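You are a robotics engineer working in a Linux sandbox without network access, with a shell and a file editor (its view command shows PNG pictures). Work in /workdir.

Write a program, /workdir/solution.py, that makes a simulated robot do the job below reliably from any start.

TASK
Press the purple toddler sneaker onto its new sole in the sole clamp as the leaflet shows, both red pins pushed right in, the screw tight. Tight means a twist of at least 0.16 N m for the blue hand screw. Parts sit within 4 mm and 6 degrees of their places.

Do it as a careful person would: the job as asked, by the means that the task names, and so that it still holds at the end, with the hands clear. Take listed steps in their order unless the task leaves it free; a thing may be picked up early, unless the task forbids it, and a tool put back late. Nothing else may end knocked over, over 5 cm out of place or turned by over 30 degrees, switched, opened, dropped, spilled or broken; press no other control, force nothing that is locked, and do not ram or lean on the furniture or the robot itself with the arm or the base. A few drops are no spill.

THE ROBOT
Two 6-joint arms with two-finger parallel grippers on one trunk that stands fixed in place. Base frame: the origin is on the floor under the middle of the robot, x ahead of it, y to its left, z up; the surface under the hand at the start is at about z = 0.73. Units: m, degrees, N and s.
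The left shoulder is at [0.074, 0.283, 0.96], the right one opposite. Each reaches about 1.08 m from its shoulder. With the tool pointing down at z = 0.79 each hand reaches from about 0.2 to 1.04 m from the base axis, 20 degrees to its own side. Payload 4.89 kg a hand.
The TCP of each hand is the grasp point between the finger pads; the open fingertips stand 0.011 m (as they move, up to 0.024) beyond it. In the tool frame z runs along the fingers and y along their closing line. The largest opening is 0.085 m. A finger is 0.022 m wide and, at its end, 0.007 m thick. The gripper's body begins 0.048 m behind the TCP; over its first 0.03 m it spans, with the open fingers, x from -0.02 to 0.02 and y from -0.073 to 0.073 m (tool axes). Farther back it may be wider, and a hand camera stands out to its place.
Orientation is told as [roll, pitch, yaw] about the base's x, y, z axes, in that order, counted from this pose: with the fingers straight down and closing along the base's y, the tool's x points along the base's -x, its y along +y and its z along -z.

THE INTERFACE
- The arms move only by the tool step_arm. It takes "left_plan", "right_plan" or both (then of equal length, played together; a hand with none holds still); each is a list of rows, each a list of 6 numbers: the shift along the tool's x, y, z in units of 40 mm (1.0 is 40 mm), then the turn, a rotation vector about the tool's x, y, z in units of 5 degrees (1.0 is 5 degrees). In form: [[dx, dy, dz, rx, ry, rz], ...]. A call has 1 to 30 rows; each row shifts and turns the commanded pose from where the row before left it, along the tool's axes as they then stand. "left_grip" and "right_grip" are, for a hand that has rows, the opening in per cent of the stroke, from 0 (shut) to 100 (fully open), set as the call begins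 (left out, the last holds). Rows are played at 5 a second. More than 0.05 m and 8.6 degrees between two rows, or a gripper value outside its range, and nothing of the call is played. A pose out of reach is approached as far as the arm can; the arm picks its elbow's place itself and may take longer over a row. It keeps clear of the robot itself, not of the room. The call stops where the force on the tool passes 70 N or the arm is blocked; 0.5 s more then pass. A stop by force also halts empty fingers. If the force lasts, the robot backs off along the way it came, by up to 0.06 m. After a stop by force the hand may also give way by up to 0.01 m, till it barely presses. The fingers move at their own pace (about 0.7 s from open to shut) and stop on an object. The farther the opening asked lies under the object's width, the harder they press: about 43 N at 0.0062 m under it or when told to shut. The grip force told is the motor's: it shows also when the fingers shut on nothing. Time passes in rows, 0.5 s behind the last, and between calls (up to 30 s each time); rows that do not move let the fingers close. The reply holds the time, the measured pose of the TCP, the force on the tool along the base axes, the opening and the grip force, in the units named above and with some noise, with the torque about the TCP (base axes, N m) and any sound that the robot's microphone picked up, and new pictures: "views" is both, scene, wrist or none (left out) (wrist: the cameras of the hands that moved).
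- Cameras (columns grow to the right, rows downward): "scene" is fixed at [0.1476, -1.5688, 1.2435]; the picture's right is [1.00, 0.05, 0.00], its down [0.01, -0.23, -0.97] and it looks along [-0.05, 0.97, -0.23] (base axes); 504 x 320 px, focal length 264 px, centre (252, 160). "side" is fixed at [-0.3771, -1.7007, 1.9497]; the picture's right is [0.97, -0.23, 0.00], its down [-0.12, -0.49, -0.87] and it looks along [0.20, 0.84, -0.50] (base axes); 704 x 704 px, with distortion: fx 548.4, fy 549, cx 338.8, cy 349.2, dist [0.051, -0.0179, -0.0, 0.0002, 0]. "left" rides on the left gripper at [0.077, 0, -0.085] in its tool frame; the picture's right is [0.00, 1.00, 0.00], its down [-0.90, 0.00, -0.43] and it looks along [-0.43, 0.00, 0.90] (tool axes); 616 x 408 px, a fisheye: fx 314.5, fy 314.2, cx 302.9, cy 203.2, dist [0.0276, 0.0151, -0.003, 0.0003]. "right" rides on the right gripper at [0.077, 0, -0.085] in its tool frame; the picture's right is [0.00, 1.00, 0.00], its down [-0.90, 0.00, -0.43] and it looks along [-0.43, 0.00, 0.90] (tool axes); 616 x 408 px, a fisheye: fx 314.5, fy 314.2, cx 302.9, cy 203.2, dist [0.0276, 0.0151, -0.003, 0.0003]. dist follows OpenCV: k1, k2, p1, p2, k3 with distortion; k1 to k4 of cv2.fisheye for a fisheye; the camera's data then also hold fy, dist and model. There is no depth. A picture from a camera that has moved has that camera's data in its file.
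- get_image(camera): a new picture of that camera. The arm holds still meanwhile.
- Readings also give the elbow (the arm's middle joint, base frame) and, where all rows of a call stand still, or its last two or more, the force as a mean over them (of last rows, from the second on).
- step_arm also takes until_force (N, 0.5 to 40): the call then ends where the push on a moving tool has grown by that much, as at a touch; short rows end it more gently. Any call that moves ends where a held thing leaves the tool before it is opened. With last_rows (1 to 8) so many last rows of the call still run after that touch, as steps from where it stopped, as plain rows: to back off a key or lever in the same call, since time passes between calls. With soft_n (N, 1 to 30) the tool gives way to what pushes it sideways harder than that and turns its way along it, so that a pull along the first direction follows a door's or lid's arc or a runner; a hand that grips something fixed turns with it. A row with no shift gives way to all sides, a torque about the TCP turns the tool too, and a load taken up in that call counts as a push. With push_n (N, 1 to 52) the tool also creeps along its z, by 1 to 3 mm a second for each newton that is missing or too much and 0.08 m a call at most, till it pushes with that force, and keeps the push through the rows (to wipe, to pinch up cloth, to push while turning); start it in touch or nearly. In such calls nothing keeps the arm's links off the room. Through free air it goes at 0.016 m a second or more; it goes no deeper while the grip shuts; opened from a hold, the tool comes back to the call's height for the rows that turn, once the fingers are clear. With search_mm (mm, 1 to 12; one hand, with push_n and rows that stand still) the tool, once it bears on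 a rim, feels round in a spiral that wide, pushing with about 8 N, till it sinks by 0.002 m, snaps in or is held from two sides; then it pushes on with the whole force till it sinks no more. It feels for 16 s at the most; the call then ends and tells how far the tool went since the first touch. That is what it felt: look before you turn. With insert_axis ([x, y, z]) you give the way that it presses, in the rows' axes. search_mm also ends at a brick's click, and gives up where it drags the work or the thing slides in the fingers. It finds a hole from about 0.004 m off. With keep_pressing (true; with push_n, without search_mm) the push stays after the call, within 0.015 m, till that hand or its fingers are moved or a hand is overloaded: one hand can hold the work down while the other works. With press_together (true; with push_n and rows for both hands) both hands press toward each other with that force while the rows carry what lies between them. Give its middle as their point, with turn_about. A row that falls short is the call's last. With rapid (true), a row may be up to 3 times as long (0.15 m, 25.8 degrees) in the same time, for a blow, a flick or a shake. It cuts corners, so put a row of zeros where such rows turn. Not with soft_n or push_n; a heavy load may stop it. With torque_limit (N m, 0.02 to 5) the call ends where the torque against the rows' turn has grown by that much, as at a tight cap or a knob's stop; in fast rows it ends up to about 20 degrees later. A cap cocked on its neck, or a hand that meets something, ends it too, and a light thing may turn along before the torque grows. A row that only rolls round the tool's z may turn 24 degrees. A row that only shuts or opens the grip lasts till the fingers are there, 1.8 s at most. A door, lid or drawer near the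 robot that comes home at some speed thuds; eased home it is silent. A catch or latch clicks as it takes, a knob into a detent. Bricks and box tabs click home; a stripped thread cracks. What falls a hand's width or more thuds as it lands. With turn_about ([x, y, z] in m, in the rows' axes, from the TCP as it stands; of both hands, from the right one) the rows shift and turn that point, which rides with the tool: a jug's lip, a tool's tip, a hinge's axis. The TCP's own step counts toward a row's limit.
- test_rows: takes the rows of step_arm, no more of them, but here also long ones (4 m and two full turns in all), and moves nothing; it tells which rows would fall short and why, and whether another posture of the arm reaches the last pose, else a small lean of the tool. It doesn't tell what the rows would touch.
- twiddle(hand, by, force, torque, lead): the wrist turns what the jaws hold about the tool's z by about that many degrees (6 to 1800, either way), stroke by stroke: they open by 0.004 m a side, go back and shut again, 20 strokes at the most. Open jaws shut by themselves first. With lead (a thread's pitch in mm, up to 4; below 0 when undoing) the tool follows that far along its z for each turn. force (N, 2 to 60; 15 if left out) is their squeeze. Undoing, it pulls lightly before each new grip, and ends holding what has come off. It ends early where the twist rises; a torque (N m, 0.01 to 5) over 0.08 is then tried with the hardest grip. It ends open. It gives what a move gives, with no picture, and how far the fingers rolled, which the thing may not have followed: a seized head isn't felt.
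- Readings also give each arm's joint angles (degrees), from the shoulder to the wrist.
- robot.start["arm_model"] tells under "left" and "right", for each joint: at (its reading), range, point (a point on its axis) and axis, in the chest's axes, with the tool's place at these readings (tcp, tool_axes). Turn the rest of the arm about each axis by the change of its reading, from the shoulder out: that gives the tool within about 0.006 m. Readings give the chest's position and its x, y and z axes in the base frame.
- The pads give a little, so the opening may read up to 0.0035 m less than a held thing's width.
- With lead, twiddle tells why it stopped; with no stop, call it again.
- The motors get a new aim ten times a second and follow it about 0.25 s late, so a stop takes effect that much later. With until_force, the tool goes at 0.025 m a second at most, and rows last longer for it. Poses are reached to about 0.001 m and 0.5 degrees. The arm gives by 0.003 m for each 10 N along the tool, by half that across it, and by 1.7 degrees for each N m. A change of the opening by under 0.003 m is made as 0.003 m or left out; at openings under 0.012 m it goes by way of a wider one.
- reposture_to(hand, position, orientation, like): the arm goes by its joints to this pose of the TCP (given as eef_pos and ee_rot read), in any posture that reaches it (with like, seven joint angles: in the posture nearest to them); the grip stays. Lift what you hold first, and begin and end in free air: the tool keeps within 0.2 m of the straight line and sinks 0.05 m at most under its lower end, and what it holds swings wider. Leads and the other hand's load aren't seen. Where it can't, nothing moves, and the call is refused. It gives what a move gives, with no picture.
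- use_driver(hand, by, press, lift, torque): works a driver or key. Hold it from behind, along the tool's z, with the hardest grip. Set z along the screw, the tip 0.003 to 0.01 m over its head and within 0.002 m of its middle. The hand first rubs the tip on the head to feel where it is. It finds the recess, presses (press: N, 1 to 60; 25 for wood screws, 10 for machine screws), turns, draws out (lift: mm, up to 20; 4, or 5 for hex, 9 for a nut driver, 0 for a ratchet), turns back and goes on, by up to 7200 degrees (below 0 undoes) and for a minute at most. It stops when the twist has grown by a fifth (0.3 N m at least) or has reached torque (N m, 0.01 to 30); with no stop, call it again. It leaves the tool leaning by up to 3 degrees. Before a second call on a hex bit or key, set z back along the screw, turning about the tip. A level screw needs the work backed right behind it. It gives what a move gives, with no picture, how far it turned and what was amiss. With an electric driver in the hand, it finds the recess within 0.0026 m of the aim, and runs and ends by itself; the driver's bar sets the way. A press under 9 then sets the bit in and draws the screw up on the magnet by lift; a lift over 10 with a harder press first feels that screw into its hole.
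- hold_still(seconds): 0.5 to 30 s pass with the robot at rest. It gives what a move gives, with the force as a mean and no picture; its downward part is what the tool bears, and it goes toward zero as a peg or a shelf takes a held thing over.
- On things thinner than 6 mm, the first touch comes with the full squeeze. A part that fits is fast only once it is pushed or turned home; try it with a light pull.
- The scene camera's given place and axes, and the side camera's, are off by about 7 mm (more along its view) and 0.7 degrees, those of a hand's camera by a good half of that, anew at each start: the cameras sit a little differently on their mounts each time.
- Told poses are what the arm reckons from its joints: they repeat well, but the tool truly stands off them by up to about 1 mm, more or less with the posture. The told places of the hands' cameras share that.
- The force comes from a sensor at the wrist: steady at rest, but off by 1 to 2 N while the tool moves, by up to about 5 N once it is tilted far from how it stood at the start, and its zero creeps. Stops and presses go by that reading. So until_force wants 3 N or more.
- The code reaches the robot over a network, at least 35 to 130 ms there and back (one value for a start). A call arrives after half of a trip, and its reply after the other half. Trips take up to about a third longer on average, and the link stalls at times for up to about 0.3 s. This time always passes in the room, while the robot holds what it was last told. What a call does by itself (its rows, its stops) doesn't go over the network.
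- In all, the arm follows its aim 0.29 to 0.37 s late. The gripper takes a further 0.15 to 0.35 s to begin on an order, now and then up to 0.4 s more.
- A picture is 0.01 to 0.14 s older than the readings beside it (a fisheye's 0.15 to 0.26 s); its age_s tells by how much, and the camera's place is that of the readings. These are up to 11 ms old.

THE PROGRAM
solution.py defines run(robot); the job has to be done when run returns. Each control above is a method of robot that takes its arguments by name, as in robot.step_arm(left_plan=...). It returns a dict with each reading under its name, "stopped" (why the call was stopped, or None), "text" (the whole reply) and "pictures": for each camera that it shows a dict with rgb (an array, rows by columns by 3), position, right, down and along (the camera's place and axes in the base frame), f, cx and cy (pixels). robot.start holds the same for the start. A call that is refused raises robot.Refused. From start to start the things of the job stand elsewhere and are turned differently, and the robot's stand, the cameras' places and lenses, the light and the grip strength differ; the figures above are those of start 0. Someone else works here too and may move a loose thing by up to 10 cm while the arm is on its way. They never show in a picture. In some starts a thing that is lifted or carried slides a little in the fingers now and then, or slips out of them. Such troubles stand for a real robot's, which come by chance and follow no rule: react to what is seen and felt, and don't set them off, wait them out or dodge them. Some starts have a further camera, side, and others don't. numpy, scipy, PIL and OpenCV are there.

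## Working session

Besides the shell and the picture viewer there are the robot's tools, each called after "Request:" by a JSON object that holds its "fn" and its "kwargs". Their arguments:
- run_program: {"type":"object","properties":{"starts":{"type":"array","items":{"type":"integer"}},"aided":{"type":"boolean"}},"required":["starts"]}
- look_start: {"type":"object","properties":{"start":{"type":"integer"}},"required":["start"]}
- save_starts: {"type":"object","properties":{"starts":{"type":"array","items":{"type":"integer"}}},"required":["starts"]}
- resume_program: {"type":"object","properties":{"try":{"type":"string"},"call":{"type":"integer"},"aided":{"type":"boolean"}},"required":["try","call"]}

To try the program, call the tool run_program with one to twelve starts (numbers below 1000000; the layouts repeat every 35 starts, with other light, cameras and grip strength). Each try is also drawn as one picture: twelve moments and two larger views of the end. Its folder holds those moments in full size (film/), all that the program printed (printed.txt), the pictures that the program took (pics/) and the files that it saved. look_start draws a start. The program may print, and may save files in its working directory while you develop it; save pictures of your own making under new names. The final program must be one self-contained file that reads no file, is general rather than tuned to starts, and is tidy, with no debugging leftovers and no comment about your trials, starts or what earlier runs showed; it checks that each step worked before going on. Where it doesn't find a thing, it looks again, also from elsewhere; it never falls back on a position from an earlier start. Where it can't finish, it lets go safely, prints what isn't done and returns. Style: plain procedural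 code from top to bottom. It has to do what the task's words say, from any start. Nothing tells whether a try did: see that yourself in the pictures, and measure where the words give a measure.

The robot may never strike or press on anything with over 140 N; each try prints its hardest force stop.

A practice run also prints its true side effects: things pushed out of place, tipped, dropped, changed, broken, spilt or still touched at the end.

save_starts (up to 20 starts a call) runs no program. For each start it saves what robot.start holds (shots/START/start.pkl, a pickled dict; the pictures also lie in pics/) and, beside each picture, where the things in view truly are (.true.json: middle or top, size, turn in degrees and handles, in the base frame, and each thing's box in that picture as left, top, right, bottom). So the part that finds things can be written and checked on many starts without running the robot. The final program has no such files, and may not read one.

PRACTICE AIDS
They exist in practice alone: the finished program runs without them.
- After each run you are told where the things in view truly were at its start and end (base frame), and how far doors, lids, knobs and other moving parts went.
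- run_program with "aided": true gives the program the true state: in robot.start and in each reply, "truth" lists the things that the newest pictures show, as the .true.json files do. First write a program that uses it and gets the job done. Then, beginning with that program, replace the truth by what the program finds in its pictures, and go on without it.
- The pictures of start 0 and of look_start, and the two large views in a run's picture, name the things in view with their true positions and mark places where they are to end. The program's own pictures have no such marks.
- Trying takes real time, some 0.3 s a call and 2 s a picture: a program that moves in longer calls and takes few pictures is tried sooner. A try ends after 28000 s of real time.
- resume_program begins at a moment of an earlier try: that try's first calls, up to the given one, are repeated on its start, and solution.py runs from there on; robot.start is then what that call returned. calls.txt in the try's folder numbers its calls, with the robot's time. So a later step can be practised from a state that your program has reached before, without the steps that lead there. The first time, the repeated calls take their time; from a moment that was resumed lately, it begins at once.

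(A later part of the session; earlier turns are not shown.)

```bash
cd /workdir && cat src/30_fit.py src/40_search.py
```

```text
# ---------------------------------------------------------------- fitting shapes to pictures

def kind_of(name):
    return name.split()[-1]


def shape_of(name):
    return SHAPES[kind_of(name)]


def middle(name, pose):
    return pose @ shift(*shape_of(name)["cloud"].mean(0))


def some_points(name, pose):
    cloud = shape_of(name)["cloud"]
    return apply(pose, cloud[::len(cloud) // 40])


def creases(shape):
    return (shape["sides"][:, 0] * shape["sides"][:, 1]).sum(1) < 0.6


def finger_reach(width):
    """How far the fingertips stand beyond the TCP."""
    return np.sqrt(57.0 ** 2 - (width / 2 - 5) ** 2) - 32.6


def hand_boxes(width):
    """Boxes, as low and high corners in the tool's frame, that hold the hand at this opening."""
    tip, half = finger_reach(width), width / 2
    finger = np.array([[(-11, half, tip - 38), (11, half + 7.5, tip)],
                       [(-11, half, tip - 45), (11, half + 14, tip - 6)],
                       [(-19, half, -70), (19, half + 32, tip - 38)]])
    body = np.array([[(-20, -66, -100), (20, 66, -48)], [(-32, -42, -100), (32, 42, -62)],
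                     [(-57, -20, -130), (0, 20, -82)], [(64, -15, -118), (101, 15, -79)], [(0, -10, -130), (80, 10, -100)]])
    return np.concatenate([finger, np.sort(finger * [1, -1, 1], axis=1), body])


def behind_hands(view, points):
    """Which of these points a hand hides from the camera."""
    hidden = np.zeros(len(points), bool)
    for hand, (tool, width) in view["tools"].items():
        eye = apply(inverse(tool), camera(view)[:3, 3])
        boxes = hand_boxes(width)[:8 if hand == view["hand"] else None] + [[-1.5] * 3, [1.5] * 3]
        ends = (boxes - eye)[:, :, None] / (apply(inverse(tool), points) - eye + 1e-9)
        enter, leave = ends.min(1).max(-1), ends.max(1).min(-1)
        hidden |= ((enter < leave) & (enter < 1) & (leave > 0)).any(0)
    return hidden


def free_pixels(view):
    """One where the picture shows the room; zero on the hand and along the picture's rim."""
    if "free" not in view:
        rows, columns = view["rgb"].shape[:2]
        pixels = np.stack(np.meshgrid(np.arange(2, columns, 4), np.arange(2, rows, 4)), -1)
        hidden = behind_hands(view, apply(camera(view), 500 * rays(view, pixels.reshape(-1, 2))))
        view["free"] = np.pad(cv2.resize(np.uint8(~hidden).reshape(pixels.shape[:2]), (columns - 2, rows - 2)), 1)
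    return view["free"]


def in_sight(view, points, scene):
    """Which points lie in the picture, hidden neither by the hand nor by a thing of the scene."""
    pixels, eye = project(view, points), camera(view)[:3, 3]
    seen = ((pixels > 3) & (pixels < np.array(view["rgb"].shape[1::-1]) - 4)).all(1) & ~behind_hands(view, points)
    sights = (points - eye - 1.5 * unit(points - eye)).astype(np.float32)
    for name, pose in scene.items():
        corners = apply(pose, shape_of(name)["triangles"]) - eye
        middle = (corners.min((0, 1)) + corners.max((0, 1))) / 2
        near = np.flatnonzero(seen & (length(np.cross(unit(sights), middle)) < length(corners - middle).max()))
        if len(near):
            walls = np.cross(np.roll(corners, -1, 1), np.roll(corners, -2, 1))
            walls /= (walls[:, 0] * corners[:, 0]).sum(1)[:, None, None] + 1e-9
            a, b, c = walls.transpose(1, 0, 2).astype(np.float32) @ sights[near].T
            seen[near] = ~((a > 0) & (b > 0) & (c > 0) & (a + b + c > 1)).any(0)
    return seen


def visible_edges(view, name, pose, most=300):
    """Points of the thing's outline and creases that the view shows, and the way each edge runs."""
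    shape = shape_of(name)
    sight = unit(apply(inverse(pose), camera(view)[:3, 3]) - shape["edge"])
    facing = np.einsum("nij,nj->ni", shape["sides"], sight) > 0
    across = length(np.cross(sight, shape["along"]))
    chosen = np.flatnonzero(facing.any(1) & (creases(shape) | ~facing.all(1)) & (across > np.arange(len(across)) * 0.618 % 1))
    chosen = chosen[np.unique(np.linspace(0, len(chosen) - 1, min(most, len(chosen))).astype(int))]
    lifted = apply(pose, shape["edge"][chosen] + 0.3 * unit(shape["sides"][chosen].sum(1)))
    chosen = chosen[in_sight(view, lifted, {**world, name: pose})]
    return apply(pose, shape["edge"][chosen]), shape["along"][chosen] @ pose[:3, :3].T


def contrast(change, colour):
    """The size of a change of colour; a change of hue counts more than one of brightness, as a shadow makes."""
    brightness = (change * unit(colour)).sum(-1)
    return np.sqrt(np.maximum(12 * (change * change).sum(-1) - 11 * brightness * brightness, 0))


def edges_near(view, points, along, span):
    """Looks across each edge point for the four best edges: the way across, and their offsets and weights."""
    pixels = project(view, points)
    tangent = unit(project(view, points + 0.1 * along) - pixels)
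    normal, offsets = tangent[:, ::-1] * [1, -1], np.arange(-span - 2, span + 3)
    line = pixels[:, None] + offsets[:, None] * normal[:, None]
    before, on, after = (sample(view["smooth"], line + step * tangent[:, None]) for step in (-1.5, 0, 1.5))
    colour = (before + on + after) / 3
    across, lengthwise = contrast(np.gradient(colour, axis=1), colour), contrast((after - before) / 3, colour)
    strength = across / (length(cv2.blur(colour, (7, 1))) + 40)
    weight = np.maximum(0, strength - 0.01) / (strength + 0.03) * across ** 2 / (across ** 2 + 2 * lengthwise ** 2 + 1e-6)
    left, peak, right = across[:, 1:-3], across[:, 2:-2], across[:, 3:-1]
    weight = weight[:, 2:-2] * ((peak > left) & (peak >= right))
    place = offsets[2:-2] + np.clip((right - left) / (2 * abs(2 * peak - left - right) + 1e-6), -0.5, 0.5)
    best = np.argsort(-weight, axis=1)[:, :4]
    return normal, np.take_along_axis(place, best, 1), np.take_along_axis(weight, best, 1)


def edge_equations(name, pose, views, frame, spread):
    """How each edge point moves across its edge with each freedom of the pose, and the edges found near it."""
    parts = []
    for view in views:
        points, along = visible_edges(view, name, pose, max(200, 700 // len(views)))
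        if len(points) > 4:
            axes = frame[:3, :3].T[:, None]
            moves = np.concatenate([axes + 0 * points, np.radians(np.cross(axes, points - frame[:3, 3]))])
            flow = (project(view, points + 0.01 * moves) - project(view, points)) * 100 * spread[:, None, None]
            normal, place, weight = edges_near(view, points, along, int(np.clip(1.5 * length(flow).max(0).mean() + 3, 4, 45)))
            parts.append(((flow * normal).sum(-1).T, place, weight))
    return [np.concatenate(column) for column in zip(*parts)]


def rough_step(slope, place, weight):
    """Tries many changes of the pose, ever nearer to the best ones."""
    chance, offsets = np.random.default_rng(0), np.arange(-60, 60.1, 0.5)
    best, size = np.zeros((1, 6)), length(slope).mean()
    for scatter in (0.9, 0.35, 0.15, 0.06):
        blur = max(0.8, 0.3 * scatter * size)
        table = (weight[..., None] / (1 + ((place[..., None] - offsets) / blur) ** 2)).max(1)
        tries = np.concatenate([best, np.resize(best, (500, 6)) + scatter * chance.standard_normal((500, 6))])
        columns = np.clip(2 * tries @ slope.T + 120.5, 0, len(offsets) - 1).astype(int)
        best = tries[np.argsort(-table[np.arange(len(table)), columns].sum(1))[:25]]
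    return best[0]


def fit(name, pose, views, spread, frame=None):
    """Moves a thing till its edges lie on those of the pictures; gives its pose and how well they agree.

    spread tells how far it may be off along and about the frame's axes, by default the base's, in its middle.
    """
    if frame is None:
        frame = shift(*middle(name, pose)[:3, 3])
    spread, gone, agreement = np.array(spread, float), np.zeros(6), 0.0
    for share in (1.0, 0.3, 0.1):
        equations = edge_equations(name, pose, views, frame, share * spread)
        if not equations:
            return pose, 0.0
        slope, place, weight = equations
        step = rough_step(slope, place, weight) if share > 0.2 else np.zeros(6)
        for blur in np.linspace(2.0, 1.0, 10):
            pull = weight / (1 + ((place - (slope @ step)[:, None]) / (1.5 * blur)) ** 2) ** 2
            nearest = np.take_along_axis(place, pull.argmax(1)[:, None], 1)[:, 0]
            weighted = slope.T * pull.max(1)
            step = np.linalg.solve(weighted @ slope + 6 * share ** 2 * np.eye(6), weighted @ nearest - 6 * share * gone)
        gone += share * step
        change = share * step * spread
        pose = frame @ shift(*change[:3]) @ turn(*change[3:]) @ inverse(frame) @ pose
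        agreement = pull.max(1).sum() / (len(pull) + 10)
    return pose, agreement


# ---------------------------------------------------------------- finding things

# Limits of (pinkness, yellowness), both counted from the colour of the bench.
COLOURS = {"red": ((0.25, -0.38), (2, 0.2)), "purple": ((0.15, -2), (1, -0.33)), "blue": ((-0.4, -2), (0.12, -0.44)),
           "yellow": ((-1, 0.3), (0, 2)), "tan": ((0.04, -0.1), (0.14, 0.15)), "wood": ((-0.07, 0.045), (0.05, 0.4)),
           "grey": ((-0.12, -0.45), (0.12, -0.11)), "pale": ((-0.08, -0.16), (0.05, 0.15))}
# The ways in which a thing can rest on the bench, the usual one first.
RESTS = {"pin": [shift(z=9), shift(z=14) @ turn(x=90), shift(z=18) @ turn(y=-90)],
         "screw": [shift(z=8.8) @ turn(y=-97), shift(z=66), shift(z=7) @ turn(y=180)],
         "block": [shift(), shift(0, 35, 13.5) @ turn(x=90)]}
# The steps by which the long parts roll over when they fall.
ROLLS = {"pad": 180, "sole": 180, "sneaker": 60, "beam": 90}
CELL = 2.0
ON_BENCH = (4, 4, 0, 0, 0, 6)


def hues(view):
    red, green, blue = np.moveaxis(np.log(cv2.GaussianBlur(view["smooth"], (0, 0), 1.0) + 8), 2, 0)
    return np.dstack([red - green - 0.55 * (green - blue), green - blue])


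def bench_hue(views):
    """The commonest warm colour in these views."""
    found = np.concatenate([hues(view)[::4, ::4][view["smooth"][::4, ::4, 0] > 50] for view in views])
    return np.median(found[found[:, 1] > 0.12], axis=0)


def painted(view, colour):
    """Where the view shows this colour."""
    if colour not in view:
        view[colour] = cv2.inRange(hues(view) - state["hue"][view["hand"]], *COLOURS[colour])
    return view[colour]


def colour_share(name, pose, views):
    """How much of the thing would be in sight, and how much of that has its colours."""
    shape = shape_of(name)
    every = len(shape["skin"]) // 400 + 1
    points, colours = apply(pose, shape["skin"][::every]), shape["colour"][::every]
    normals, sums = shape["normal"][::every] @ pose[:3, :3].T, np.zeros(2)
    for view in views:
        facing = np.maximum(0, (unit(camera(view)[:3, 3] - points) * normals).sum(1))
        weight = facing * in_sight(view, points, {**world, name: pose}) / facing.sum()
        right = sum(sample(painted(view, colour), project(view, points)[None])[0] / 255 * (colours == colour)
                    for colour in set(colours))
        sums += weight.sum(), weight @ right
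    return sums[0], sums[1] / (sums[0] + 0.05)


def good_views(name, pose, views, count):
    """The views that show most of the thing, from nearby."""
    points = some_points(name, pose)
    others = {other: place for other, place in world.items() if other != name}
    worth = [in_sight(view, points, others).mean() ** 2 / length(camera(view)[:3, 3] - points.mean(0)) for view in views]
    return [views[i] for i in np.argsort(worth)[::-1][:count] if worth[i] > 0]


def bench_map(views, points, reading):
    """The mean of what the views read at a grid of points; near views count more."""
    votes, voters = 0.0, 0.3
    for view in views:
        pixels = project(view, points)
        weight = cv2.erode(sample(free_pixels(view), pixels), None) * (350 / length(points - camera(view)[:3, 3]))
        votes, voters = votes + weight[..., None] * reading(view, pixels), voters + weight[..., None]
    return np.float32(votes / voters)


def doubled(x, y):
    """A direction at twice its angle, so that opposite ones are the same."""
    return np.stack([x * x - y * y, 2 * x * y], -1)


def edge_directions(view, pixels):
    flat = sample(cv2.GaussianBlur(view["smooth"], (0, 0), 1.0), pixels)
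    hue = unit(flat)
    changes = [3.5 * change - 2.5 * hue * (change * hue).sum(-1, keepdims=True) for change in np.gradient(flat, axis=(0, 1))]
    across = doubled(*changes).sum(-2) / (length(flat)[..., None] + 40) ** 2
    return -across / (length(across)[..., None] + 0.0016)


def patch_filter(points, size):
    """A filter that answers to a patch shaped like these points from above."""
    inside = np.zeros((2 * size + 1, 2 * size + 1), np.uint8)
    inside[tuple(np.round(points[:, :2] / CELL + size).astype(int).T)] = 1
    inside = cv2.morphologyEx(inside, cv2.MORPH_CLOSE, np.ones((5, 5), np.uint8))
    around = cv2.dilate(inside, cv2.getStructuringElement(cv2.MORPH_ELLIPSE, (11, 11))) - inside
    return (inside / inside.sum() - around / around.sum())[..., None]


def outline_filter(points, along, size):
    """A filter that answers to edges through these points."""
    directions, out = doubled(along[:, 0], along[:, 1]), np.zeros((2 * size + 1, 2 * size + 1, 2))
    np.add.at(out, tuple(np.round(points[:, :2] / CELL + size).astype(int).T), directions - 0.7 * directions.mean(0))
    return 2.5 * out / len(points)


def likely_poses(name, rest, views, area, count):
    """The places in the area where colours and outline fit the thing best."""
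    shape = shape_of(name)
    grid = np.stack(np.meshgrid(*(np.arange(*span, CELL) for span in area[:2]), [state["bench"]], indexing="ij"), -1)[:, :, 0]
    skin, edge, along = apply(rest, shape["skin"]), apply(rest, shape["edge"]), shape["along"] @ rest[:3, :3].T
    level = creases(shape) & (abs(along[:, 2]) < 0.3)
    top = max(set(edge[level, 2].round()), key=lambda z: (abs(edge[level, 2] - z) < 1.5).sum() * (1.3 if z > 5 else 1))
    rim = level & (abs(edge[:, 2] - top) < 3)
    upper = shape["normal"] @ rest[2, :3] > -0.5
    patches = {colour: skin[upper & (shape["colour"] == colour)] for colour in set(shape["colour"][upper])}
    maps = [np.mean([bench_map(views, grid + [0, 0, height], lambda view, pixels: sample(painted(view, colour), pixels)[..., None] / 255)
                     for height in set(np.minimum(np.percentile(points[:, 2], [30, 60]), top).round())], axis=0)
            for colour, points in patches.items()]
    maps = cv2.split(np.dstack(maps + [bench_map(views, grid + [0, 0, top], edge_directions)]))
    size, yaws, scores = int(length(skin[:, :2]).max() / CELL) + 8, np.arange(*area[2], 5), []
    for yaw in yaws:
        spin = turn(z=yaw)
        filters = [patch_filter(apply(spin, points), size) for points in patches.values()]
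        filters = cv2.split(np.dstack(filters + [outline_filter(apply(spin, edge[rim]), apply(spin, along[rim]), size)]))
        scores.append(sum(cv2.filter2D(one, -1, other, borderType=cv2.BORDER_REPLICATE) for one, other in zip(maps, filters)))
    poses, scores = [], np.array(scores)
    for _ in range(count):
        k, i, j = np.unravel_index(scores.argmax(), scores.shape)
        if scores[k, i, j] > 0.2:
            poses.append(shift(*grid[i, j]) @ turn(z=yaws[k]) @ rest)
        scores[np.arange(k - 8, k + 9) % len(yaws), max(i - 15, 0):i + 16, max(j - 15, 0):j + 16] = 0
    return poses


def score_of(name, pose, views, agreement):
    """How convincing a fit is. The block's colour tells little, being much like the bench's."""
    return agreement * max(colour_share(name, pose, views)[1], 0.65 if name == "block" else 0.2)


def judged(name, pose, views, spread):
    """Fits a thing in the views that show it best; gives how convincing that is, and its pose."""
    views = good_views(name, pose, views, 5)
    pose, agreement = fit(name, pose, views, spread)
    return score_of(name, pose, views, agreement), pose


def around(point, radius):
    return (point[0] - radius, point[0] + radius), (point[1] - radius, point[1] + radius), (0, 360)


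def is_twin(name, pose):
    """Whether the other pin's head lies there."""
    return any(other != name and kind_of(other) == kind_of(name) and apart(pose @ shift(-9), place @ shift(-9))[0] < 14
               for other, place in world.items())


def search(name, views, area):
    """Looks for a thing on the bench, within these spans of x, y and yaw; gives how convincing it is, and its pose."""
    best = 0.0, None
    for rest in RESTS.get(kind_of(name), [shift()]):
        for guess in likely_poses(name, rest, views, around(best[1][:, 3], 90) if best[0] > 0.27 else area, 5):
            score, pose = judged(name, guess, views, ON_BENCH)
            if score > best[0] and not is_twin(name, pose):
                best = score, pose
    return best


def tumbles(name):
    """The usual rests of a part rolled about its length, on the bench and as if on top of something."""
    spins = [rest @ turn(x=roll) for rest in RESTS.get(kind_of(name), [shift()]) for roll in range(0, 360, ROLLS.get(name, 360))]
    return [shift(z=height - apply(spin, shape_of(name)["cloud"])[:, 2].min()) @ spin for spin in spins for height in (2, 20, 38)]


def search_thoroughly(name, views, area):
    """Like search, for a part that may have fallen: it may lie any side up, lean on something or be in the clamp."""
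    flat, pose = search(name, views, area)
    guesses = goals_of(name) + [guess for rest in tumbles(name) for guess in likely_poses(name, rest, views, area, 2)]
    chance, centre, options = np.random.default_rng(0), middle(name, shift()), []
    for jolt in (22, 18, 12, 6, 0):
        options += [judged(name, guess, views, np.array([6, 6, 8, 12, 12, 10]) * (jolt + 8) / 30) for guess in guesses]
        options = sorted((option for option in options if not is_twin(name, option[1])), key=lambda option: -option[0])
        guesses = [guess @ centre @ turn(*jolt * chance.normal(0, (1.3, 0.8, 0.3))) @ turn(x=flip) @ inverse(centre)
                   for _, guess in options[:5] for flip in (0, 0, 180 * (name == "pad"))]
    return best_of([(flat, pose)] + [option for option in options if option[0] > flat + 0.05])
```

```bash
cd /workdir && cat src/50_plan.py
```

```text
# ---------------------------------------------------------------- planning

# Where each thing may be gripped: a frame whose y is the closing line, the width there, how far the
# fingertips may pass the frame's origin, and what speaks against that grip.
FLAT_GRIPS = [(shift(x, y, 5) @ turn(z=yaw), width, 4, cost) for x, y, yaw, width, cost in (
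    (-24, -1.6, -2, 52, 0), (-36, -1, -2, 52, 1), (-52, 0, -1, 52, 3), (-70, 0, 0, 51, 5), (38, 0.7, 0, 66.5, 3), (52, 0.9, 0, 66, 5))]
GRIPS = {"pad": FLAT_GRIPS,
         "sole": FLAT_GRIPS,
         "sneaker": [(shift(-24, -1.7, 20) @ turn(z=-2), 56, 14, 0), (shift(-36, -1, 20) @ turn(z=-2), 56, 14, 1),
                     (shift(36, 0, 10), 64, 8, 3), (shift(-24, -1.7, 30) @ turn(z=-2), 54, 10, 4), (shift(-62, 0, 30), 52, 10, 5),
                     *((shift(x, 0, height / 2) @ turn(x=90), height, 12, 4) for x, height in ((52, 38), (-44, 45)))],
         "block": [(shift(z=z), 27, 10, 0) for z in (10, 60)] + [(shift(z=z) @ turn(z=90), 52, 12, 3) for z in (15, 28, 42, 55)],
         "beam": [*((shift(x, 0, 11) @ turn(x=roll), 24 - roll / 45, 9, abs(x) / 15 + roll / 30) for x in (-3, 15, 35, 60, -75) for roll in (0, 90)),
                  (shift(-41, 0, 28) @ turn(z=90), 22, 3.5, 8)],
         "pin": [(shift(-15), 28, 8, 0), (shift(-9), 28, 8, 1), (shift(-15) @ turn(x=90), 18, 10, 2),
                 *((shift(-9, y) @ turn(z=90), 18, 8, 4) for y in (-17, 17))],
         "screw": [*((turn(x=angle), 56, 8, abs(angle) / 4) for angle in (0, -20, 20)), (shift(z=-38), 11, 8, 8),
                   *((shift(y=y) @ turn(x=90), 14, 8, 3) for y in (-27, -24, 24, 27))]}
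# The turns after which a thing looks the same with another side up.
FLIPS = {"pin": [turn(x=180)], "screw": [turn(z=180)], "block": [shift(z=70) @ turn(x=180)]}
SOFT = ("pad", "sole", "sneaker")
SKEWS = [(yaw, 0) for yaw in (0, 5, -5, 9, -9)] + [(0, roll) for roll in (8, -8, 16, -16)]
CORNERS = np.array(list(itertools.product((0, 1), repeat=3)))


def obstacles(*but, more=((0, 0, 0),)):
    return cKDTree(np.concatenate([more] + [apply(pose, shape_of(name)["cloud"])
                                            for name, pose in world.items() if name not in but]))


def arm_balls(hand, joints):
    """The tool's pose, and the middles and radii of balls that hold the arm from the elbow on."""
    tool, arm = links_at(hand, joints)
    middles = [np.linspace(a, b, 6) for a, b in zip(arm, [*arm[1:], apply(tool, (0, 0, -140))])]
    return tool, np.concatenate(middles), np.linspace(75, 45, 24)


def arm_cloud(hand, margin=0.0, joints=None, width=None):
    """Points all round an arm and its hand, by default as they stand."""
    tool, middles, radii = arm_balls(hand, joints_now(hand) if joints is None else joints)
    ways, boxes = np.array(list(itertools.product(np.linspace(-1, 1, 5), repeat=3))), hand_boxes(width or opening(hand))
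    on_arm = middles[:, None] + (radii[:, None, None] + margin) * unit(ways[(ways % 1 == 0).all(1)])
    on_hand = apply(tool, boxes.mean(1)[:, None] + (np.diff(boxes, axis=1) / 2 + margin) * ways)
    return np.concatenate([*on_arm, *on_hand])


def room(hand, joints, width, things, carried=None):
    """How far the arm, the hand and what it carries (points in the tool's frame) stay off the bench and the things."""
    if joints is None:
        return -1.0
    (tool, middles, radii), boxes = arm_balls(hand, joints), hand_boxes(width)
    near = apply(inverse(tool), things.data)
    near = near[(near[:, 2] < 50) & (abs(near[:, 1]) < 100) & (abs(near[:, 0] - 20) < 105)]
    gaps = length(np.maximum(0, np.maximum(boxes[:, :1] - near, near - boxes[:, 1:])))
    heights = apply(tool, np.delete(boxes, (0, 3), 0)[:, CORNERS, (0, 1, 2)])[..., 2] - state["bench"]
    arm_gaps = np.minimum(things.query(middles, distance_upper_bound=100)[0], middles[:, 2] - state["bench"]) - radii
    least = min(gaps.min(initial=25), heights.min(), arm_gaps.min())
    if carried is not None:
        points = apply(tool, carried)
        least = min(least, things.query(points, distance_upper_bound=25)[0].min(), points[:, 2].min() - state["bench"])
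    return least


def route(hand, start, goal, width, things, carried, chance):
    """Joint angles to swing through from start to goal without touching anything, or None."""
    def clear(a, b):
        share, sweep = 0.0, abs(b - a) @ [17, 17, 13, 8, 7, 3] + 1
        while share < 1:
            gap = room(hand, a + share * (b - a), width, things, carried)
            if gap < min(15, *(least + 0.1 * abs(a + share * (b - a) - end) @ [17, 17, 13, 8, 7, 3] for end, least in ends)):
                return False
            share += max(gap, 5) / sweep
        return True

    def shortened(way):
        if len(way) < 3:
            return way
        last = next((i for i in range(len(way) - 1, 1, -1) if clear(way[0], way[i])), 1)
        return way[:1] + shortened(way[last:])

    ends = [(end, min(0.7 * gap, gap - 2)) for end in (start, goal) for gap in [room(hand, end, width, things, carried)]]
    if clear(start, goal):
        return [start, goal]
    trees = [[start]], [[goal]]
    for attempt in range(1500):
        growing, other = trees[attempt % 2], trees[1 - attempt % 2]
        way = growing[int(len(growing) * chance.random() ** 2)]
        tool, scatter = links_at(hand, way[-1])[0], np.array([70, 70, 60, 8, 8, 8]) * min(1, 0.3 + attempt / 60)
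        step = chance.random() * chance.normal((np.clip(730 - tool[0, 3], -70, 20), 0, 90, 0, 0, 0), scatter)
        joints = joints_for(hand, nudged(tool, step[:3], step[3:]), bend=8)
        if joints is not None and clear(way[-1], joints):
            growing.append(way + [joints])
            for rest in other[:1] + other[1:][-2:]:
                if clear(joints, rest[-1]):
                    return shortened((growing[-1] + rest[::-1])[::1 - 2 * (attempt % 2)])
    return None


def raised(hand, pose, height):
    """A tool pose that much higher, and drawn back as far as the arm's reach demands."""
    poses = [nudged(pose, (-back * height, 0, height)) for back in (0, 0.15, 0.3, 0.6)]
    return next((pose for pose in poses if joints_for(hand, pose, bend=6) is not None), poses[-1])


def way_out(hand, pose, width, things, distance=55):
    """The room on the best straight way by which open fingers leave this pose, and the pose at its end."""
    best = -1.0, None
    for angle in np.radians([0, 25, -25, 50, -50, 80, -80]):
        poses = [pose @ shift(gone * np.sin(angle), 0, -gone * np.cos(angle)) for gone in np.linspace(distance, 8, 5)]
        if joints_for(hand, poses[0]) is not None:
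            gaps = [room(hand, joints_for(hand, step), width, things) for step in poses]
            least = min(min(gaps), gaps[0] / 2)
            if least > best[0] + 1:
                best = least, poses[0]
            if least > 4:
                break
    return best


def grips_on(name, pose):
    """The ways to take a thing from the bench, as tool poses in the thing's frame.

    The fingers may come a little askew ("take"); the thing then lines up as they shut ("grip").
    """
    for (frame, width, depth, cost), lean, flip in itertools.product(GRIPS[kind_of(name)], range(-180, 180, 10), (0, 180)):
        grip = frame @ turn(y=lean) @ turn(z=flip) @ turn(y=180)
        tool = pose @ grip
        if tool[2, 2] > -0.45 or abs(tool[2, 1]) > 0.5:
            continue
        for yaw, roll in SKEWS:
            take = nudged(tool, 0, roll * np.cross(tool[:3, 1], (0, 0, 1)) + (0, 0, yaw))
            across, closing, down = abs(take[2, :3])
            ahead = 7 * take[2, 0] * down
            lowest = take[2, 3] - (11 - abs(ahead)) * across - (width / 2 + 10) * closing
            passing = min(depth, (lowest - state["bench"] - 1.5) / down)
            if passing - width / 2 * np.radians(abs(roll)) > -2:
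                back = shift(ahead, 0, passing - finger_reach(width))
                yield {"take": inverse(pose) @ take @ back, "grip": grip @ back, "width": width,
                       "cost": cost + (depth - passing) / 3 + abs(yaw) / 4 + abs(roll) / 3}


def stretch(hand, pose):
    """What speaks against a tool pose for the arm: a lean, and joints near their ends."""
    joints = joints_for(hand, pose, bend=16)
    if joints is None or abs(joints[5]) > 172:
        return np.inf
    return 2 * (1 + pose[2, 2]) + max(0, 32 - joints[2]) / 8 + max(0, abs(joints[5]) - 160) / 10


def crowding(hand, pose, width, things):
    """What speaks against a tool pose for lack of room."""
    gap = room(hand, joints_for(hand, pose), width, things)
    return max(0, 12 / (gap - 1) - 1.8) if gap > 2.5 else np.inf


def repeating(pose):
    """What speaks against a tool pose for being much like those that were tried on this part before."""
    return sum(max(0, 4 - max(apart(pose, tried)) / 6) for tried in state["tried"])


def takes_of(name, pose):
    """The ways in which either hand has the reach and the room to take a thing at this pose."""
    others, takes = obstacles(name), []
    for hand, plan in itertools.product(HANDS, grips_on(name, pose)):
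        cost = plan["cost"] + stretch(hand, pose @ plan["take"]) + max(0, -SIDE[hand] * pose[1, 3]) / 150
        if cost < np.inf:
            cost += repeating(pose @ plan["take"])
            for gap in GAPS:
                crowded = crowding(hand, pose @ plan["take"], plan["width"] + gap, others) + GAPS[0] - gap
                if crowded < np.inf:
                    takes.append({**plan, "cost": cost + crowded, "hand": hand, "gap": gap})
                    break
    return takes


def can_take(name, pose, take, everything):
    """Whether the open fingers get round the thing without touching it."""
    hand, start, width = take["hand"], pose @ take["take"], take["width"] + take["gap"]
    return room(hand, joints_for(hand, start), width, everything) > 1.2 and way_out(hand, start, width, everything)[0] > 1.2


def best_transfer(name, pose, takes, goals, way):
    """The best of these takes, with the goal to which it brings the thing in along the way, or None."""
    others, everything, best = obstacles(name), obstacles(name, more=apply(pose, shape_of(name)["cloud"])), None
    pairs = [(take["cost"] + stretch(take["hand"], goal @ take["grip"]), take, goal) for take in takes for goal in goals]
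    for cost, take, goal in sorted(pairs, key=lambda pair: pair[0]):
        hand, end, wide, limit = take["hand"], goal @ take["grip"], take["width"] + GAPS[0], best["cost"] if best else np.inf
        if cost >= limit:
            break
        cost += stretch(hand, nudged(end, way)) / 2 + 2 * (room(hand, joints_for(hand, end), take["width"], others) < 0.5)
        cost += max(crowding(hand, nudged(end, share * way), wide, others) for share in (0, 0.6, 1.3))
        if cost < limit and can_take(name, pose, take, everything) and way_out(hand, end, wide, others)[0] > 1.5:
            best = {**take, "cost": cost, "goal": goal}
    return best


def free_spots(name):
    """Poses on the bench in front of the clamp where the thing would lie clear of the others, the roomiest first."""
    others, rest, spots = obstacles(name), RESTS.get(kind_of(name), [shift()])[0], []
    for x, y, yaw in itertools.product(range(-300, 301, 50), range(-210, -60, 35), range(0, 360, 45)):
        pose = world["clamp"] @ shift(x, y) @ turn(z=yaw) @ rest
        points = apply(pose, shape_of(name)["cloud"][::4])
        gap = min(40, others.query(points, distance_upper_bound=40)[0].min())
        if gap > 10 and apply(inverse(world["clamp"]), points)[:, 1].min() > -262:
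            spots.append((apart(pose, world[name])[0] / 10 + abs(x) / 20 + abs(y + 130) / 10 - gap, pose))
    sides = [shift(), *FLIPS.get(kind_of(name), [])]
    return [pose @ side for _, pose in sorted(spots, key=lambda spot: spot[0]) for side in sides]


def best_detour(name, takes, goals, way):
    """The best transfer to a free spot from which the thing can be taken again and brought to a goal, or None."""
    plans, spots = [], free_spots(name)[:90]
    takes = [take for take in takes if spots and (spots[0] @ take["grip"])[2, 2] < -0.3]
    for spot in spots if takes else []:
        first = best_transfer(name, world[name], takes, [spot], np.array([0, 0, 30.0]))
        second = first and best_transfer(name, spot, takes_of(name, spot), goals, way)
        if second:
            plans.append({**first, "cost": first["cost"] + second["cost"]})
        if len(plans) == 6:
            break
    return min(plans, key=lambda plan: plan["cost"], default=None)



def meeting(name, first, second):
    """A pose in the air at which the second grip can take a thing over from the first, or None."""
    left, right = (plan["grip"] for plan in sorted((first, second), key=lambda plan: plan["hand"]))
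    up, side = -unit(left[:3, 2] + right[:3, 2]), unit(right[:3, 2] - left[:3, 2])
    frame = shift(*(left[:3, 3] + right[:3, 3]) / 2)
    frame[:3, :3] = np.c_[np.cross(side, up), side, up]
    others, cloud = obstacles(name), shape_of(name)["cloud"]
    for height, lean in itertools.product((130, 180, 230), (0, 25, 50)):
        pose = shift(*apply(world["clamp"], (0, -150, height))) @ turn(y=-lean) @ inverse(frame)
        joints = {plan["hand"]: joints_for(plan["hand"], pose @ plan["grip"]) for plan in (first, second)}
        if all(room(plan["hand"], joints[plan["hand"]], OPEN, others, apply(inverse(plan["grip"]), cloud)) > 20 for plan in (first, second)):
            for one, other in ((first, second), (second, first)):
                arm, width = arm_cloud(other["hand"], 8, joints[other["hand"]], other["width"]), one["width"] + GAPS[0]
                things = obstacles(name, more=np.concatenate([arm, apply(pose, cloud)]))
                if room(one["hand"], joints[one["hand"]], width, things) < 2 or way_out(one["hand"], pose @ one["grip"], width, things)[0] < 2:
                    return None
            return pose
    return None


def best_handover(name, takes):
    """The best way to turn a thing right side up: one hand takes it, the other takes it over and lays it down."""
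    everything = obstacles()
    firsts = [take for take in sorted(takes, key=lambda take: take["cost"])[::len(takes) // 300 + 1]
              if name in ROLLS and can_take(name, world[name], take, everything)]
    for spot in free_spots(name)[:40:8] if firsts else []:
        seconds = [take for take in takes_of(name, spot) if np.allclose(take["take"], take["grip"])]
        pairs = [(first["cost"] + second["cost"], first, second) for first in firsts for second in seconds
                 if first["hand"] != second["hand"] and abs(first["grip"][:3, 2] @ second["grip"][:3, 2]) < 0.45
                 and length(first["grip"][:3, 3] - second["grip"][:3, 3]) > 50]
        for _, first, second in sorted(pairs, key=lambda pair: pair[0])[::len(pairs) // 300 + 1]:
            pose = meeting(name, first, second)
            if pose is not None:
                return {**first, "goal": spot, "meeting": pose, "second": second}
    return None


def shoves(name):
    """Ways to push a thing clear of its neighbours, with their costs: where to meet it, heading along x, and how far."""
    cloud, others = apply(world[name], shape_of(name)["cloud"]), obstacles(name)
    for angle in range(0, 360, 15):
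        frame = shift(*cloud[:, :2].mean(0), max(cloud[:, 2].min(), state["bench"])) @ turn(z=angle)
        local, costs = apply(inverse(frame), cloud), []
        touches = [others.count_neighbors(cKDTree(cloud[::2] + gone * frame[:3, 0]), 3) for gone in range(0, 211, 10)]
        for distance in (0, 30, 60, 100, 150, 210):
            moved = cloud[::3] + distance * frame[:3, 0]
            astray = np.maximum(0, abs(apply(inverse(world["clamp"]), moved.mean(0))[:2] - (0, -80)) - (330, 110)).sum()
            costs.append((distance / 16 + astray / 3 + np.sqrt(max(touches[:distance // 10 + 1]) - touches[0])
                          - min(35, np.percentile(others.query(moved)[0], 20)), distance))
        cost, distance = min(costs[1:])
        for aside, height in itertools.product(range(-120, 121, 10), (2.5, 20, 35) if cost < costs[0][0] + 8 else ()):
            met = local[(abs(local[:, 1] - aside) < 12) & (local[:, 2] > height - 2)]
            if ((abs(met[:, 1] - aside) < 4) & (met[:, 2] > height + 1.5)).any():
                yield cost + abs(aside) / 8 + height / 8, frame @ shift(met[:, 0].min(), aside, height), distance


def best_shove(name):
    """The hand that can push a thing with its shut fingers, and its poses before and after the push."""
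    others, everything = obstacles(name), obstacles()
    for _, frame, distance in sorted(shoves(name), key=lambda shove: shove[0] + 3 * repeating(shove[1]))[:150]:
        for lean, yaw, back in itertools.product(range(0, 61, 15), (0, 90, 180, 270), (16, 26, 42)):
            hand, tips = HANDS[int(frame[1, 3] < 0)], frame @ shift(-back) @ turn(z=yaw) @ turn(y=180)
            start = nudged(tips, (0, 0, lean / 6), (0, -lean, 0)) @ shift(z=-finger_reach(0))
            end = nudged(start, (back - 10 + distance) * frame[:3, 0])
            checks = [(raised(hand, start, height), everything) for height in (0, 20, 45)] + [(raised(hand, end, 45), others)]
            if all(room(hand, joints_for(hand, pose), 0, things) > 2.5
                   for pose, things in itertools.chain(checks, ((between(start, end, i / 8), others) for i in range(9)))):
                state["tried"].append(frame)
                return hand, start, end
    raise Setback("neither hand can get at the %s" % name)
```

```bash
cd /workdir && cat src/60_moves.py
```

```text
# ---------------------------------------------------------------- moving and looking

# Views of the bench: x, y to the hand's own side, height over the bench, yaw and lean.
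SURVEY = [(700, 270, 250, 0, -12), (780, 60, 250, 0, 8), (800, 280, 240, 80, 0), (950, 280, 240, 0, 22),
          (820, 230, 240, -80, 0), (940, 280, 230, -150, 22), (700, 200, 200, -150, 0)]


def look(hand):
    play(hand, [], rest=1, views="wrist")
    return make_view(hand, state["reply"]["pictures"][hand])


def slide(hand, pose, pace, **options):
    """A straight move that may touch something; gives why it stopped, if it did."""
    return play(hand, straight(state["aim"][hand], pose, pace), **options)


def fly(hand, poses):
    """A move through free air, which has to arrive. A load is carried gently, since it may have shifted."""
    for _ in range(3):
        if play(hand, poses, **({"until_force": 10} if load.get("hand") == hand else {})):
            raise Setback(state["reply"]["stopped"])
        off = max(apart(tool_now(hand), poses[-1]))
        state["aim"][hand] = between(poses[-1], tool_now(hand), 0.25 if off < 2 else 1)
        if off < 2:
            return
        poses = straight(tool_now(hand), poses[-1], 8)
    raise Setback("the %s hand did not get where it was sent" % hand)


def move(hand, pose, pace=10.0):
    if joints_for(hand, pose, bend=0) is None:
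        raise Setback("the %s hand cannot reach that far" % hand)
    fly(hand, straight(state["aim"][hand], pose, pace))


def travel(hand, pose, width=None):
    """Takes a hand, and what it holds, round the other arm and the things on the bench to a pose.

    Fingers that are to shut do so at once; they open only on arrival.
    """
    name, goal = load.get("hand") == hand and load["name"], joints_for(hand, pose, bend=6)
    if width is not None and width < opening(hand) - 2:
        play(hand, [], width, rest=3)
    carried = apply(load["pose"], shape_of(name)["cloud"][::2]) if name else None
    things = obstacles(name, more=arm_cloud(other_hand(hand)))
    ways = [goal is not None and route(hand, joints_now(hand), goal, opening(hand), things, carried, state["chance"])
            for _ in range(5 if name else 1)]
    if not any(ways):
        raise Setback("there is no free way for the %s hand" % hand)
    way = min(filter(None, ways), key=lambda way: length(np.diff([links_at(hand, joints)[0][:3, 3] for joints in way], axis=0)).sum())
    fly(hand, [pose for a, b in zip(way, way[1:]) for pose in swing(hand, a, b, 22 if name else 32)])
    if width is not None and width > opening(hand) + 2:
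        play(hand, [], width, rest=5)


def park(hand):
    pose = pointing_down(520, SIDE[hand] * 480, state["bench"] + 290)
    if max(apart(tool_now(hand), pose)) > 10:
        travel(hand, pose)


def survey(hand):
    park(other_hand(hand))
    views = []
    for x, y, height, yaw, lean in SURVEY:
        travel(hand, pointing_down(x, SIDE[hand] * y, state["bench"] + height, -SIDE[hand] * yaw, lean), OPEN)
        views.append(look(hand))
    return views


def whole_bench():
    y = world["clamp"][1, 3] if "clamp" in world else 0
    return (560, 1220), (y - 450, y + 620), (0, 360)


def learn_the_bench():
    """Calibrates the cameras and finds the clamp, the parts and what else stands in the way."""
    views = survey("right") + survey("left")
    calibrate(views)
    state["model view"] = {view["hand"]: view for view in views}
    state["hue"] = {hand: bench_hue([view for view in views if view["hand"] == hand]) for hand in HANDS}
    for name in ("clamp", "leaflet", "stand", "brush", *PLACES):
        score, pose = search(name, views, whole_bench()[:2] + ((-150, -30) if name == "leaflet" else (0, 360),))
        note("found", name, score)
        if score > (0.22 if name in PLACES else 0.13):
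            world[name] = pose
    if "clamp" not in world:
        raise Setback("the clamp was not found")


def views_of(point):
    """Pictures of a place from three sides."""
    hand, views = HANDS[int(point[1] < 0)], []
    park(other_hand(hand))
    for yaw in sorted((-100, 0, 100), reverse=bool(SIDE[hand] * joints_now(hand)[5] > 0)):
        poses = [pointing_down(*point[:2], state["bench"], yaw, lean) @ shift(0, 0, -distance)
                 for lean in (0, 15, 30, 45) for distance in (220, 180, 280)]
        for pose in [pose for pose in poses if room(hand, joints_for(hand, pose), OPEN, obstacles()) > 20][:1]:
            travel(hand, pose, OPEN)
            views.append(look(hand))
    return views


def review(names, views):
    """Sees whether those of these parts that the views show have been knocked away, and where to."""
    def well_seen(pose):
        return colour_share(name, pose, good_views(name, pose, views, 3))[0] > 1.5

    for name in names:
        if well_seen(world[name]):
            stay = judged(name, world[name], views, (0.7, 0.7, 0.5, 0, 0, 0.3))[0]
            score, pose = judged(name, world[name], views, ON_BENCH)
            if max(stay, score) < 0.25:
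                score, pose = search_thoroughly(name, views, around(pose[:3, 3], 150))
            if score > max(0.3, 1.3 * stay) and well_seen(pose):
                note("moved", name, stay, score, diff(world[name], pose), tru(name))
                world[name] = pose


def find(name):
    """Looks for a thing round the place where it was last seen, then all over the bench."""
    last, score = world.pop(name, None), 0.0
    if last is not None:
        views = views_of(last[:3, 3])
        score, pose = search_thoroughly(name, views, around(last[:3, 3], 180))
    if score < 0.27:
        views = survey("right") + survey("left")
        score, pose = search_thoroughly(name, views, whole_bench())
    note("find", name, score, None if pose is None else (*pose[:3, 3], *rotvec(pose)), tru(name))
    if score < 0.22:
        raise Setback("the %s was not found" % name)
    others = [other for other in PLACES if other in world]
    world[name] = pose
    review(others, views)


def watch(hand, points):
    """Points the free hand's camera at these points, from where it sees most of them."""
    other, options = other_hand(hand), []
    things, model = obstacles(more=arm_cloud(other, 25)), state["model view"][hand]
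    for distance, aside, lean in itertools.product((170, 220, 280, 350), (30, 40, 50, 60, 70), (25, 40, 55)):
        pose = shift(*points.mean(0)) @ turn(z=-SIDE[hand] * aside) @ pointing_down(0, 0, 0, 0, lean) @ shift(z=-distance)
        if room(hand, joints_for(hand, pose), OPEN, things) > 20:
            view = {**model, "told": pose @ inverse(model["tools"][hand][0]) @ model["told"],
                    "tools": {hand: (pose, OPEN), other: (tool_now(other), opening(other))}}
            seen = in_sight(view, points, {"clamp": world["clamp"]}).mean()
            options.append((seen ** 2 * (150 + aside + lean) / (distance + 100), pose))
    if not options:
        raise Setback("the %s hand has no place to watch from" % hand)
    travel(hand, best_of(options)[1], OPEN)


def both_views(name):
    """A picture from each hand, with the camera's place corrected by what this part goes into."""
    anchor, views = "beam" if name == "screw" else "clamp", [look(hand) for hand in HANDS]
    for view in views:
        seen, agreement = fit(anchor, world[anchor], [view], (1.2, 1.2, 1.2, 0.15, 0.15, 0.2))
        if agreement > 0.3:
            view["told"] = world[anchor] @ inverse(seen) @ view["told"]
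    return views


# ---------------------------------------------------------------- taking and putting

# How far beside its place a part is offered, attempt by attempt: along the clamp, and across that.
ASIDES = [(0, 0), (0, 0), (-1, -1), (1, 1), (1, -1), (-1, 1), (0, -2), (0, 2)]


def squashed(tool, share):
    """What squeezing to this share of its width does to a soft thing between the fingers."""
    return tool @ np.diag([1, share, 1, 1]) @ inverse(tool)


def holding(hand):
    return state["reply"][hand + "_finger_force"] > 0.8 and opening(hand) > 4


def follow_load(views, guesses=None, shares=None, spread=(3, 1.5, 3, 1.5, 4, 2)):
    """Sees how the load lies in the fingers; it may have sunk in them since the last look."""
    name, tool = load["name"], tool_now(load["hand"])
    if not holding(load["hand"]):
        raise Setback("the %s is not in the fingers" % name)
    guesses = guesses or [nudged(world[name], (0, 0, -sink)) for sink in (0, 4, 8, 13)]
    pads, fits = tool @ shift(z=finger_reach(load["width"]) - 6), []
    for guess, share in itertools.product(guesses, shares or [load["share"]]):
        pose, agreement = fit(name, squashed(tool, share) @ guess, views, spread, pads)
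        fits.append((score_of(name, pose, views, agreement) + 0.02 * (guess is guesses[0]), share, pose))
    score, load["share"], pose = best_of(fits)
    pose = squashed(tool, 1 / load["share"]) @ pose
    note("  load", score, load["share"], diff(world[name], pose), opening(load["hand"]))
    if score < 0.07 * len(views) + 0.02:
        raise Setback("the %s cannot be made out in the fingers" % name)
    world[name], load["pose"] = pose, inverse(tool) @ pose


def tool_for(pose):
    """The tool pose that puts the load at this pose."""
    return pose @ inverse(load["pose"])


def check_before_taking(name, view):
    """Makes sure that the thing and its neighbours are still where they were seen; gives its exact pose."""
    for other in PLACES:
        if other in world and other != name and not in_place(other) and apart(world[other], world[name])[0] < 220:
            seen, share = colour_share(other, world[other], [view])
            if seen > 0.6 and share < 0.3:
                score, pose = search(other, [view], around(world[other][:3, 3], 130))
                note("neighbour", other, seen, share, score)
                if score > 0.3:
                    world[other] = pose
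    score, pose = judged(name, world[name], [view], ON_BENCH)
    rival, elsewhere = search(name, [view], around(pose[:3, 3], 120))
    note("pick", name, view["hand"], score, diff(world[name], pose), rival, tru(name))
    if score < 0.17 or (rival > score + 0.03 and 6 < apart(middle(name, pose), middle(name, elsewhere))[0]):
        raise Setback("the %s is no longer where it was" % name)
    return pose


def shut(hand, width):
    """Shuts the fingers on something that wide."""
    play(hand, [], width - 11 if width > 23 else 0, rest=6)
    note("  shut", width, opening(hand), state["reply"][hand + "_finger_force"], force(hand))


def take_up(name, plan):
    """Makes the thing that the fingers have shut on the load, and sees how it has lined up in them."""
    hand, pose, share = plan["hand"], world[name], opening(plan["hand"]) / plan["width"]
    load.update(name=name, hand=hand, pose=inverse(plan["grip"]), width=plan["width"], share=1.0, origin=load.get("origin", pose))
    world[name] = tool_now(hand) @ load["pose"]
    follow_load([look(hand)], [world[name], pose], [share - 0.02, share, share + 0.02] if name in SOFT else None,
                (1.5, 1.5, 0.5, 1, 1, 2))


def pick(name, plan):
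    """Takes a thing and lifts it a little."""
    hand, width, spread = plan["hand"], plan["width"], plan["width"] + plan["gap"]
    park(other_hand(hand))
    hover = inverse(world[name]) @ way_out(hand, world[name] @ plan["take"], spread, obstacles())[1]
    travel(hand, world[name] @ hover, spread)
    pose = world[name] = check_before_taking(name, look(hand))
    if room(hand, joints_for(hand, pose @ plan["take"], bend=6), spread, obstacles(name)) < 0.3:
        raise Setback("there is no room for the fingers beside the %s" % name)
    move(hand, pose @ hover)
    touched = slide(hand, pose @ plan["take"], 4, until_force=6)
    score = judged(name, pose, [look(hand)], (1, 1, 0, 0, 0, 1))[0]
    note("  between", score, touched, force(hand))
    if touched or score < 0.08:
        slide(hand, pose @ hover, 6)
        raise Setback("the fingers did not get round the %s" % name)
    shut(hand, width)
    take_up(name, plan)
    move(hand, raised(hand, state["aim"][hand], 30), 6)


def draw_away(hand, name, width):
    """Opens the fingers round a thing that wide and draws them away from it."""
    width += GAPS[int(room(hand, joints_now(hand), width + GAPS[0], obstacles(name)) < 1)]
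    play(hand, [], width, rest=5)
    away = way_out(hand, state["aim"][hand], width, obstacles(more=arm_cloud(other_hand(hand))))[1]
    move(hand, state["aim"][hand] @ shift(z=-30) if away is None else away, 8)


def let_go():
    hand, name, width = load["hand"], load["name"], load["width"]
    load.clear()
    draw_away(hand, name, width)


def hand_over(pose, plan):
    """Passes the load to the other hand, in the air."""
    name, giver, taker, width = load["name"], load["hand"], plan["hand"], plan["width"] + GAPS[0]
    travel(giver, tool_for(pose))
    away = way_out(taker, pose @ plan["grip"], width, obstacles(more=arm_cloud(giver, 5)))[1]
    travel(taker, away, width)
    follow_load([look(hand) for hand in HANDS])
    move(giver, tool_for(pose), 3)
    if not slide(taker, pose @ plan["grip"], 4, until_force=4):
        shut(taker, plan["width"])
    if not holding(taker):
        draw_away(taker, name, plan["width"])
        raise Setback("the %s hand did not get hold of the %s" % (taker, name))
    width, load["hand"] = load["width"], taker
    load["pose"] = inverse(plan["grip"])
    draw_away(giver, name, width)
    take_up(name, plan)
    park(giver)


def shove(name):
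    """Pushes a thing away from what it touches or leans on."""
    hand, start, end = best_shove(name)
    note("shove", name, hand, start[:3, 3], end[:3, 3] - start[:3, 3])
    park(other_hand(hand))
    travel(hand, raised(hand, start, 45), 0)
    if not slide(hand, start, 4, until_force=5):
        slide(hand, end, 3, until_force=12)
        note("  shoved", bool(state["reply"]["stopped"]), tool_now(hand)[:3, 3] - start[:3, 3], force(hand))
        slide(hand, nudged(state["aim"][hand], 4 * unit(start[:3, 3] - end[:3, 3])), 3)
    slide(hand, raised(hand, state["aim"][hand], 45), 6, until_force=12)


def lay_down(spots, height=30):
    """Puts the load on the first of these spots for which the hand has the reach and the room."""
    hand, things = load["hand"], obstacles(load["name"])
    spot = next((spot for spot in spots if min(room(hand, joints_for(hand, tool_for(nudged(spot, (0, 0, z)))),
                                                    load["width"] + GAPS[0], things) for z in (0, height)) > 2), spots[-1])
    travel(hand, raised(hand, tool_for(spot), height))
    lower(tool_for(spot))
    let_go()


def lower(end):
    """Lowers the load till it bears on something."""
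    hand = load["hand"]
    if not slide(hand, nudged(end, (0, 0, 4)), 2.5, until_force=5):
        slide(hand, nudged(end, (0, 0, -4)), 0.8, until_force=3)


def ease_in(end, along):
    """Lowers the beam into its pockets, working it to and fro where its ends pass the end walls."""
    hand = load["hand"]
    if not slide(hand, nudged(end, (0, 0, 16)), 2.5, until_force=6):
        play(hand, [nudged(end, 2 * np.sin(row * np.pi / 4) * along + (0, 0, 15.5 - 0.4 * row)) for row in range(17)])
        lower(end)


def push_in(end, inward):
    """Feeds a pin into its hole, and on till its head meets the post."""
    hand = load["hand"]
    if not slide(hand, nudged(end, -43 * inward), 1.5, until_force=6) and not slide(hand, end, 2.5, until_force=38):
        note("  friction", force(hand), tool_now(hand)[:3, 3] - end[:3, 3])
        slide(hand, nudged(end, 14 * inward), 0.8, until_force=12)


def insert(goal, way):
    """Brings the load to its goal along the way, under the eye of the other hand, and lets go only once it is there."""
    name, hand, along = load["name"], load["hand"], world["clamp"][:3, 0]
    travel(hand, tool_for(nudged(goal, way + 12 * unit(way))))
    watch(other_hand(hand), np.concatenate([some_points(name, nudged(goal, share * way)) for share in (0, 1)]))
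    follow_load(both_views(name))
    move(hand, tool_for(nudged(goal, way)))
    for aside in ASIDES:
        follow_load(both_views(name))
        end = tool_for(nudged(goal, aside @ np.array([along, np.cross(along, unit(way))])))
        if min(room(hand, joints_for(hand, nudged(end, share * way), bend=0), load["width"], obstacles(name)) for share in (0.7, 1)) <= 0:
            raise Setback("the %s has shifted too far in the fingers" % name)
        move(hand, nudged(end, way))
        if kind_of(name) == "pin":
            push_in(end, -unit(way))
        elif name == "beam":
            ease_in(end, along)
        else:
            lower(end)
        note("  down", bool(state["reply"]["stopped"]), tool_now(hand)[:3, 3] - end[:3, 3], force(hand))
        follow_load(both_views(name))
        off = (middle(name, world[name]) - middle(name, goal))[:3, 3]
        note("  seated", diff(goal, world[name]))
        short, beside = {"pin": (28, 5), "screw": (12, 4)}.get(kind_of(name), (3.5, 3))
        if off @ unit(way) < short and length(np.cross(off, unit(way))) < beside:
            let_go()
            return inspect(name, goal)
        slide(hand, nudged(end, way), 4)
    raise Setback("the %s does not go in" % name)


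def inspect(name, goal):
    """Sees where a part has come to rest."""
    views = both_views(name)
    score, pose = best_of(judged(name, guess, views, (2, 2, 2, 2, 2, 2)) for guess in (goal, world[name]))
    note("  after", score, diff(goal, pose), tru(name))
    if score < 0.2:
        raise Setback("the %s is not where it was put" % name)
    world[name] = pose
```

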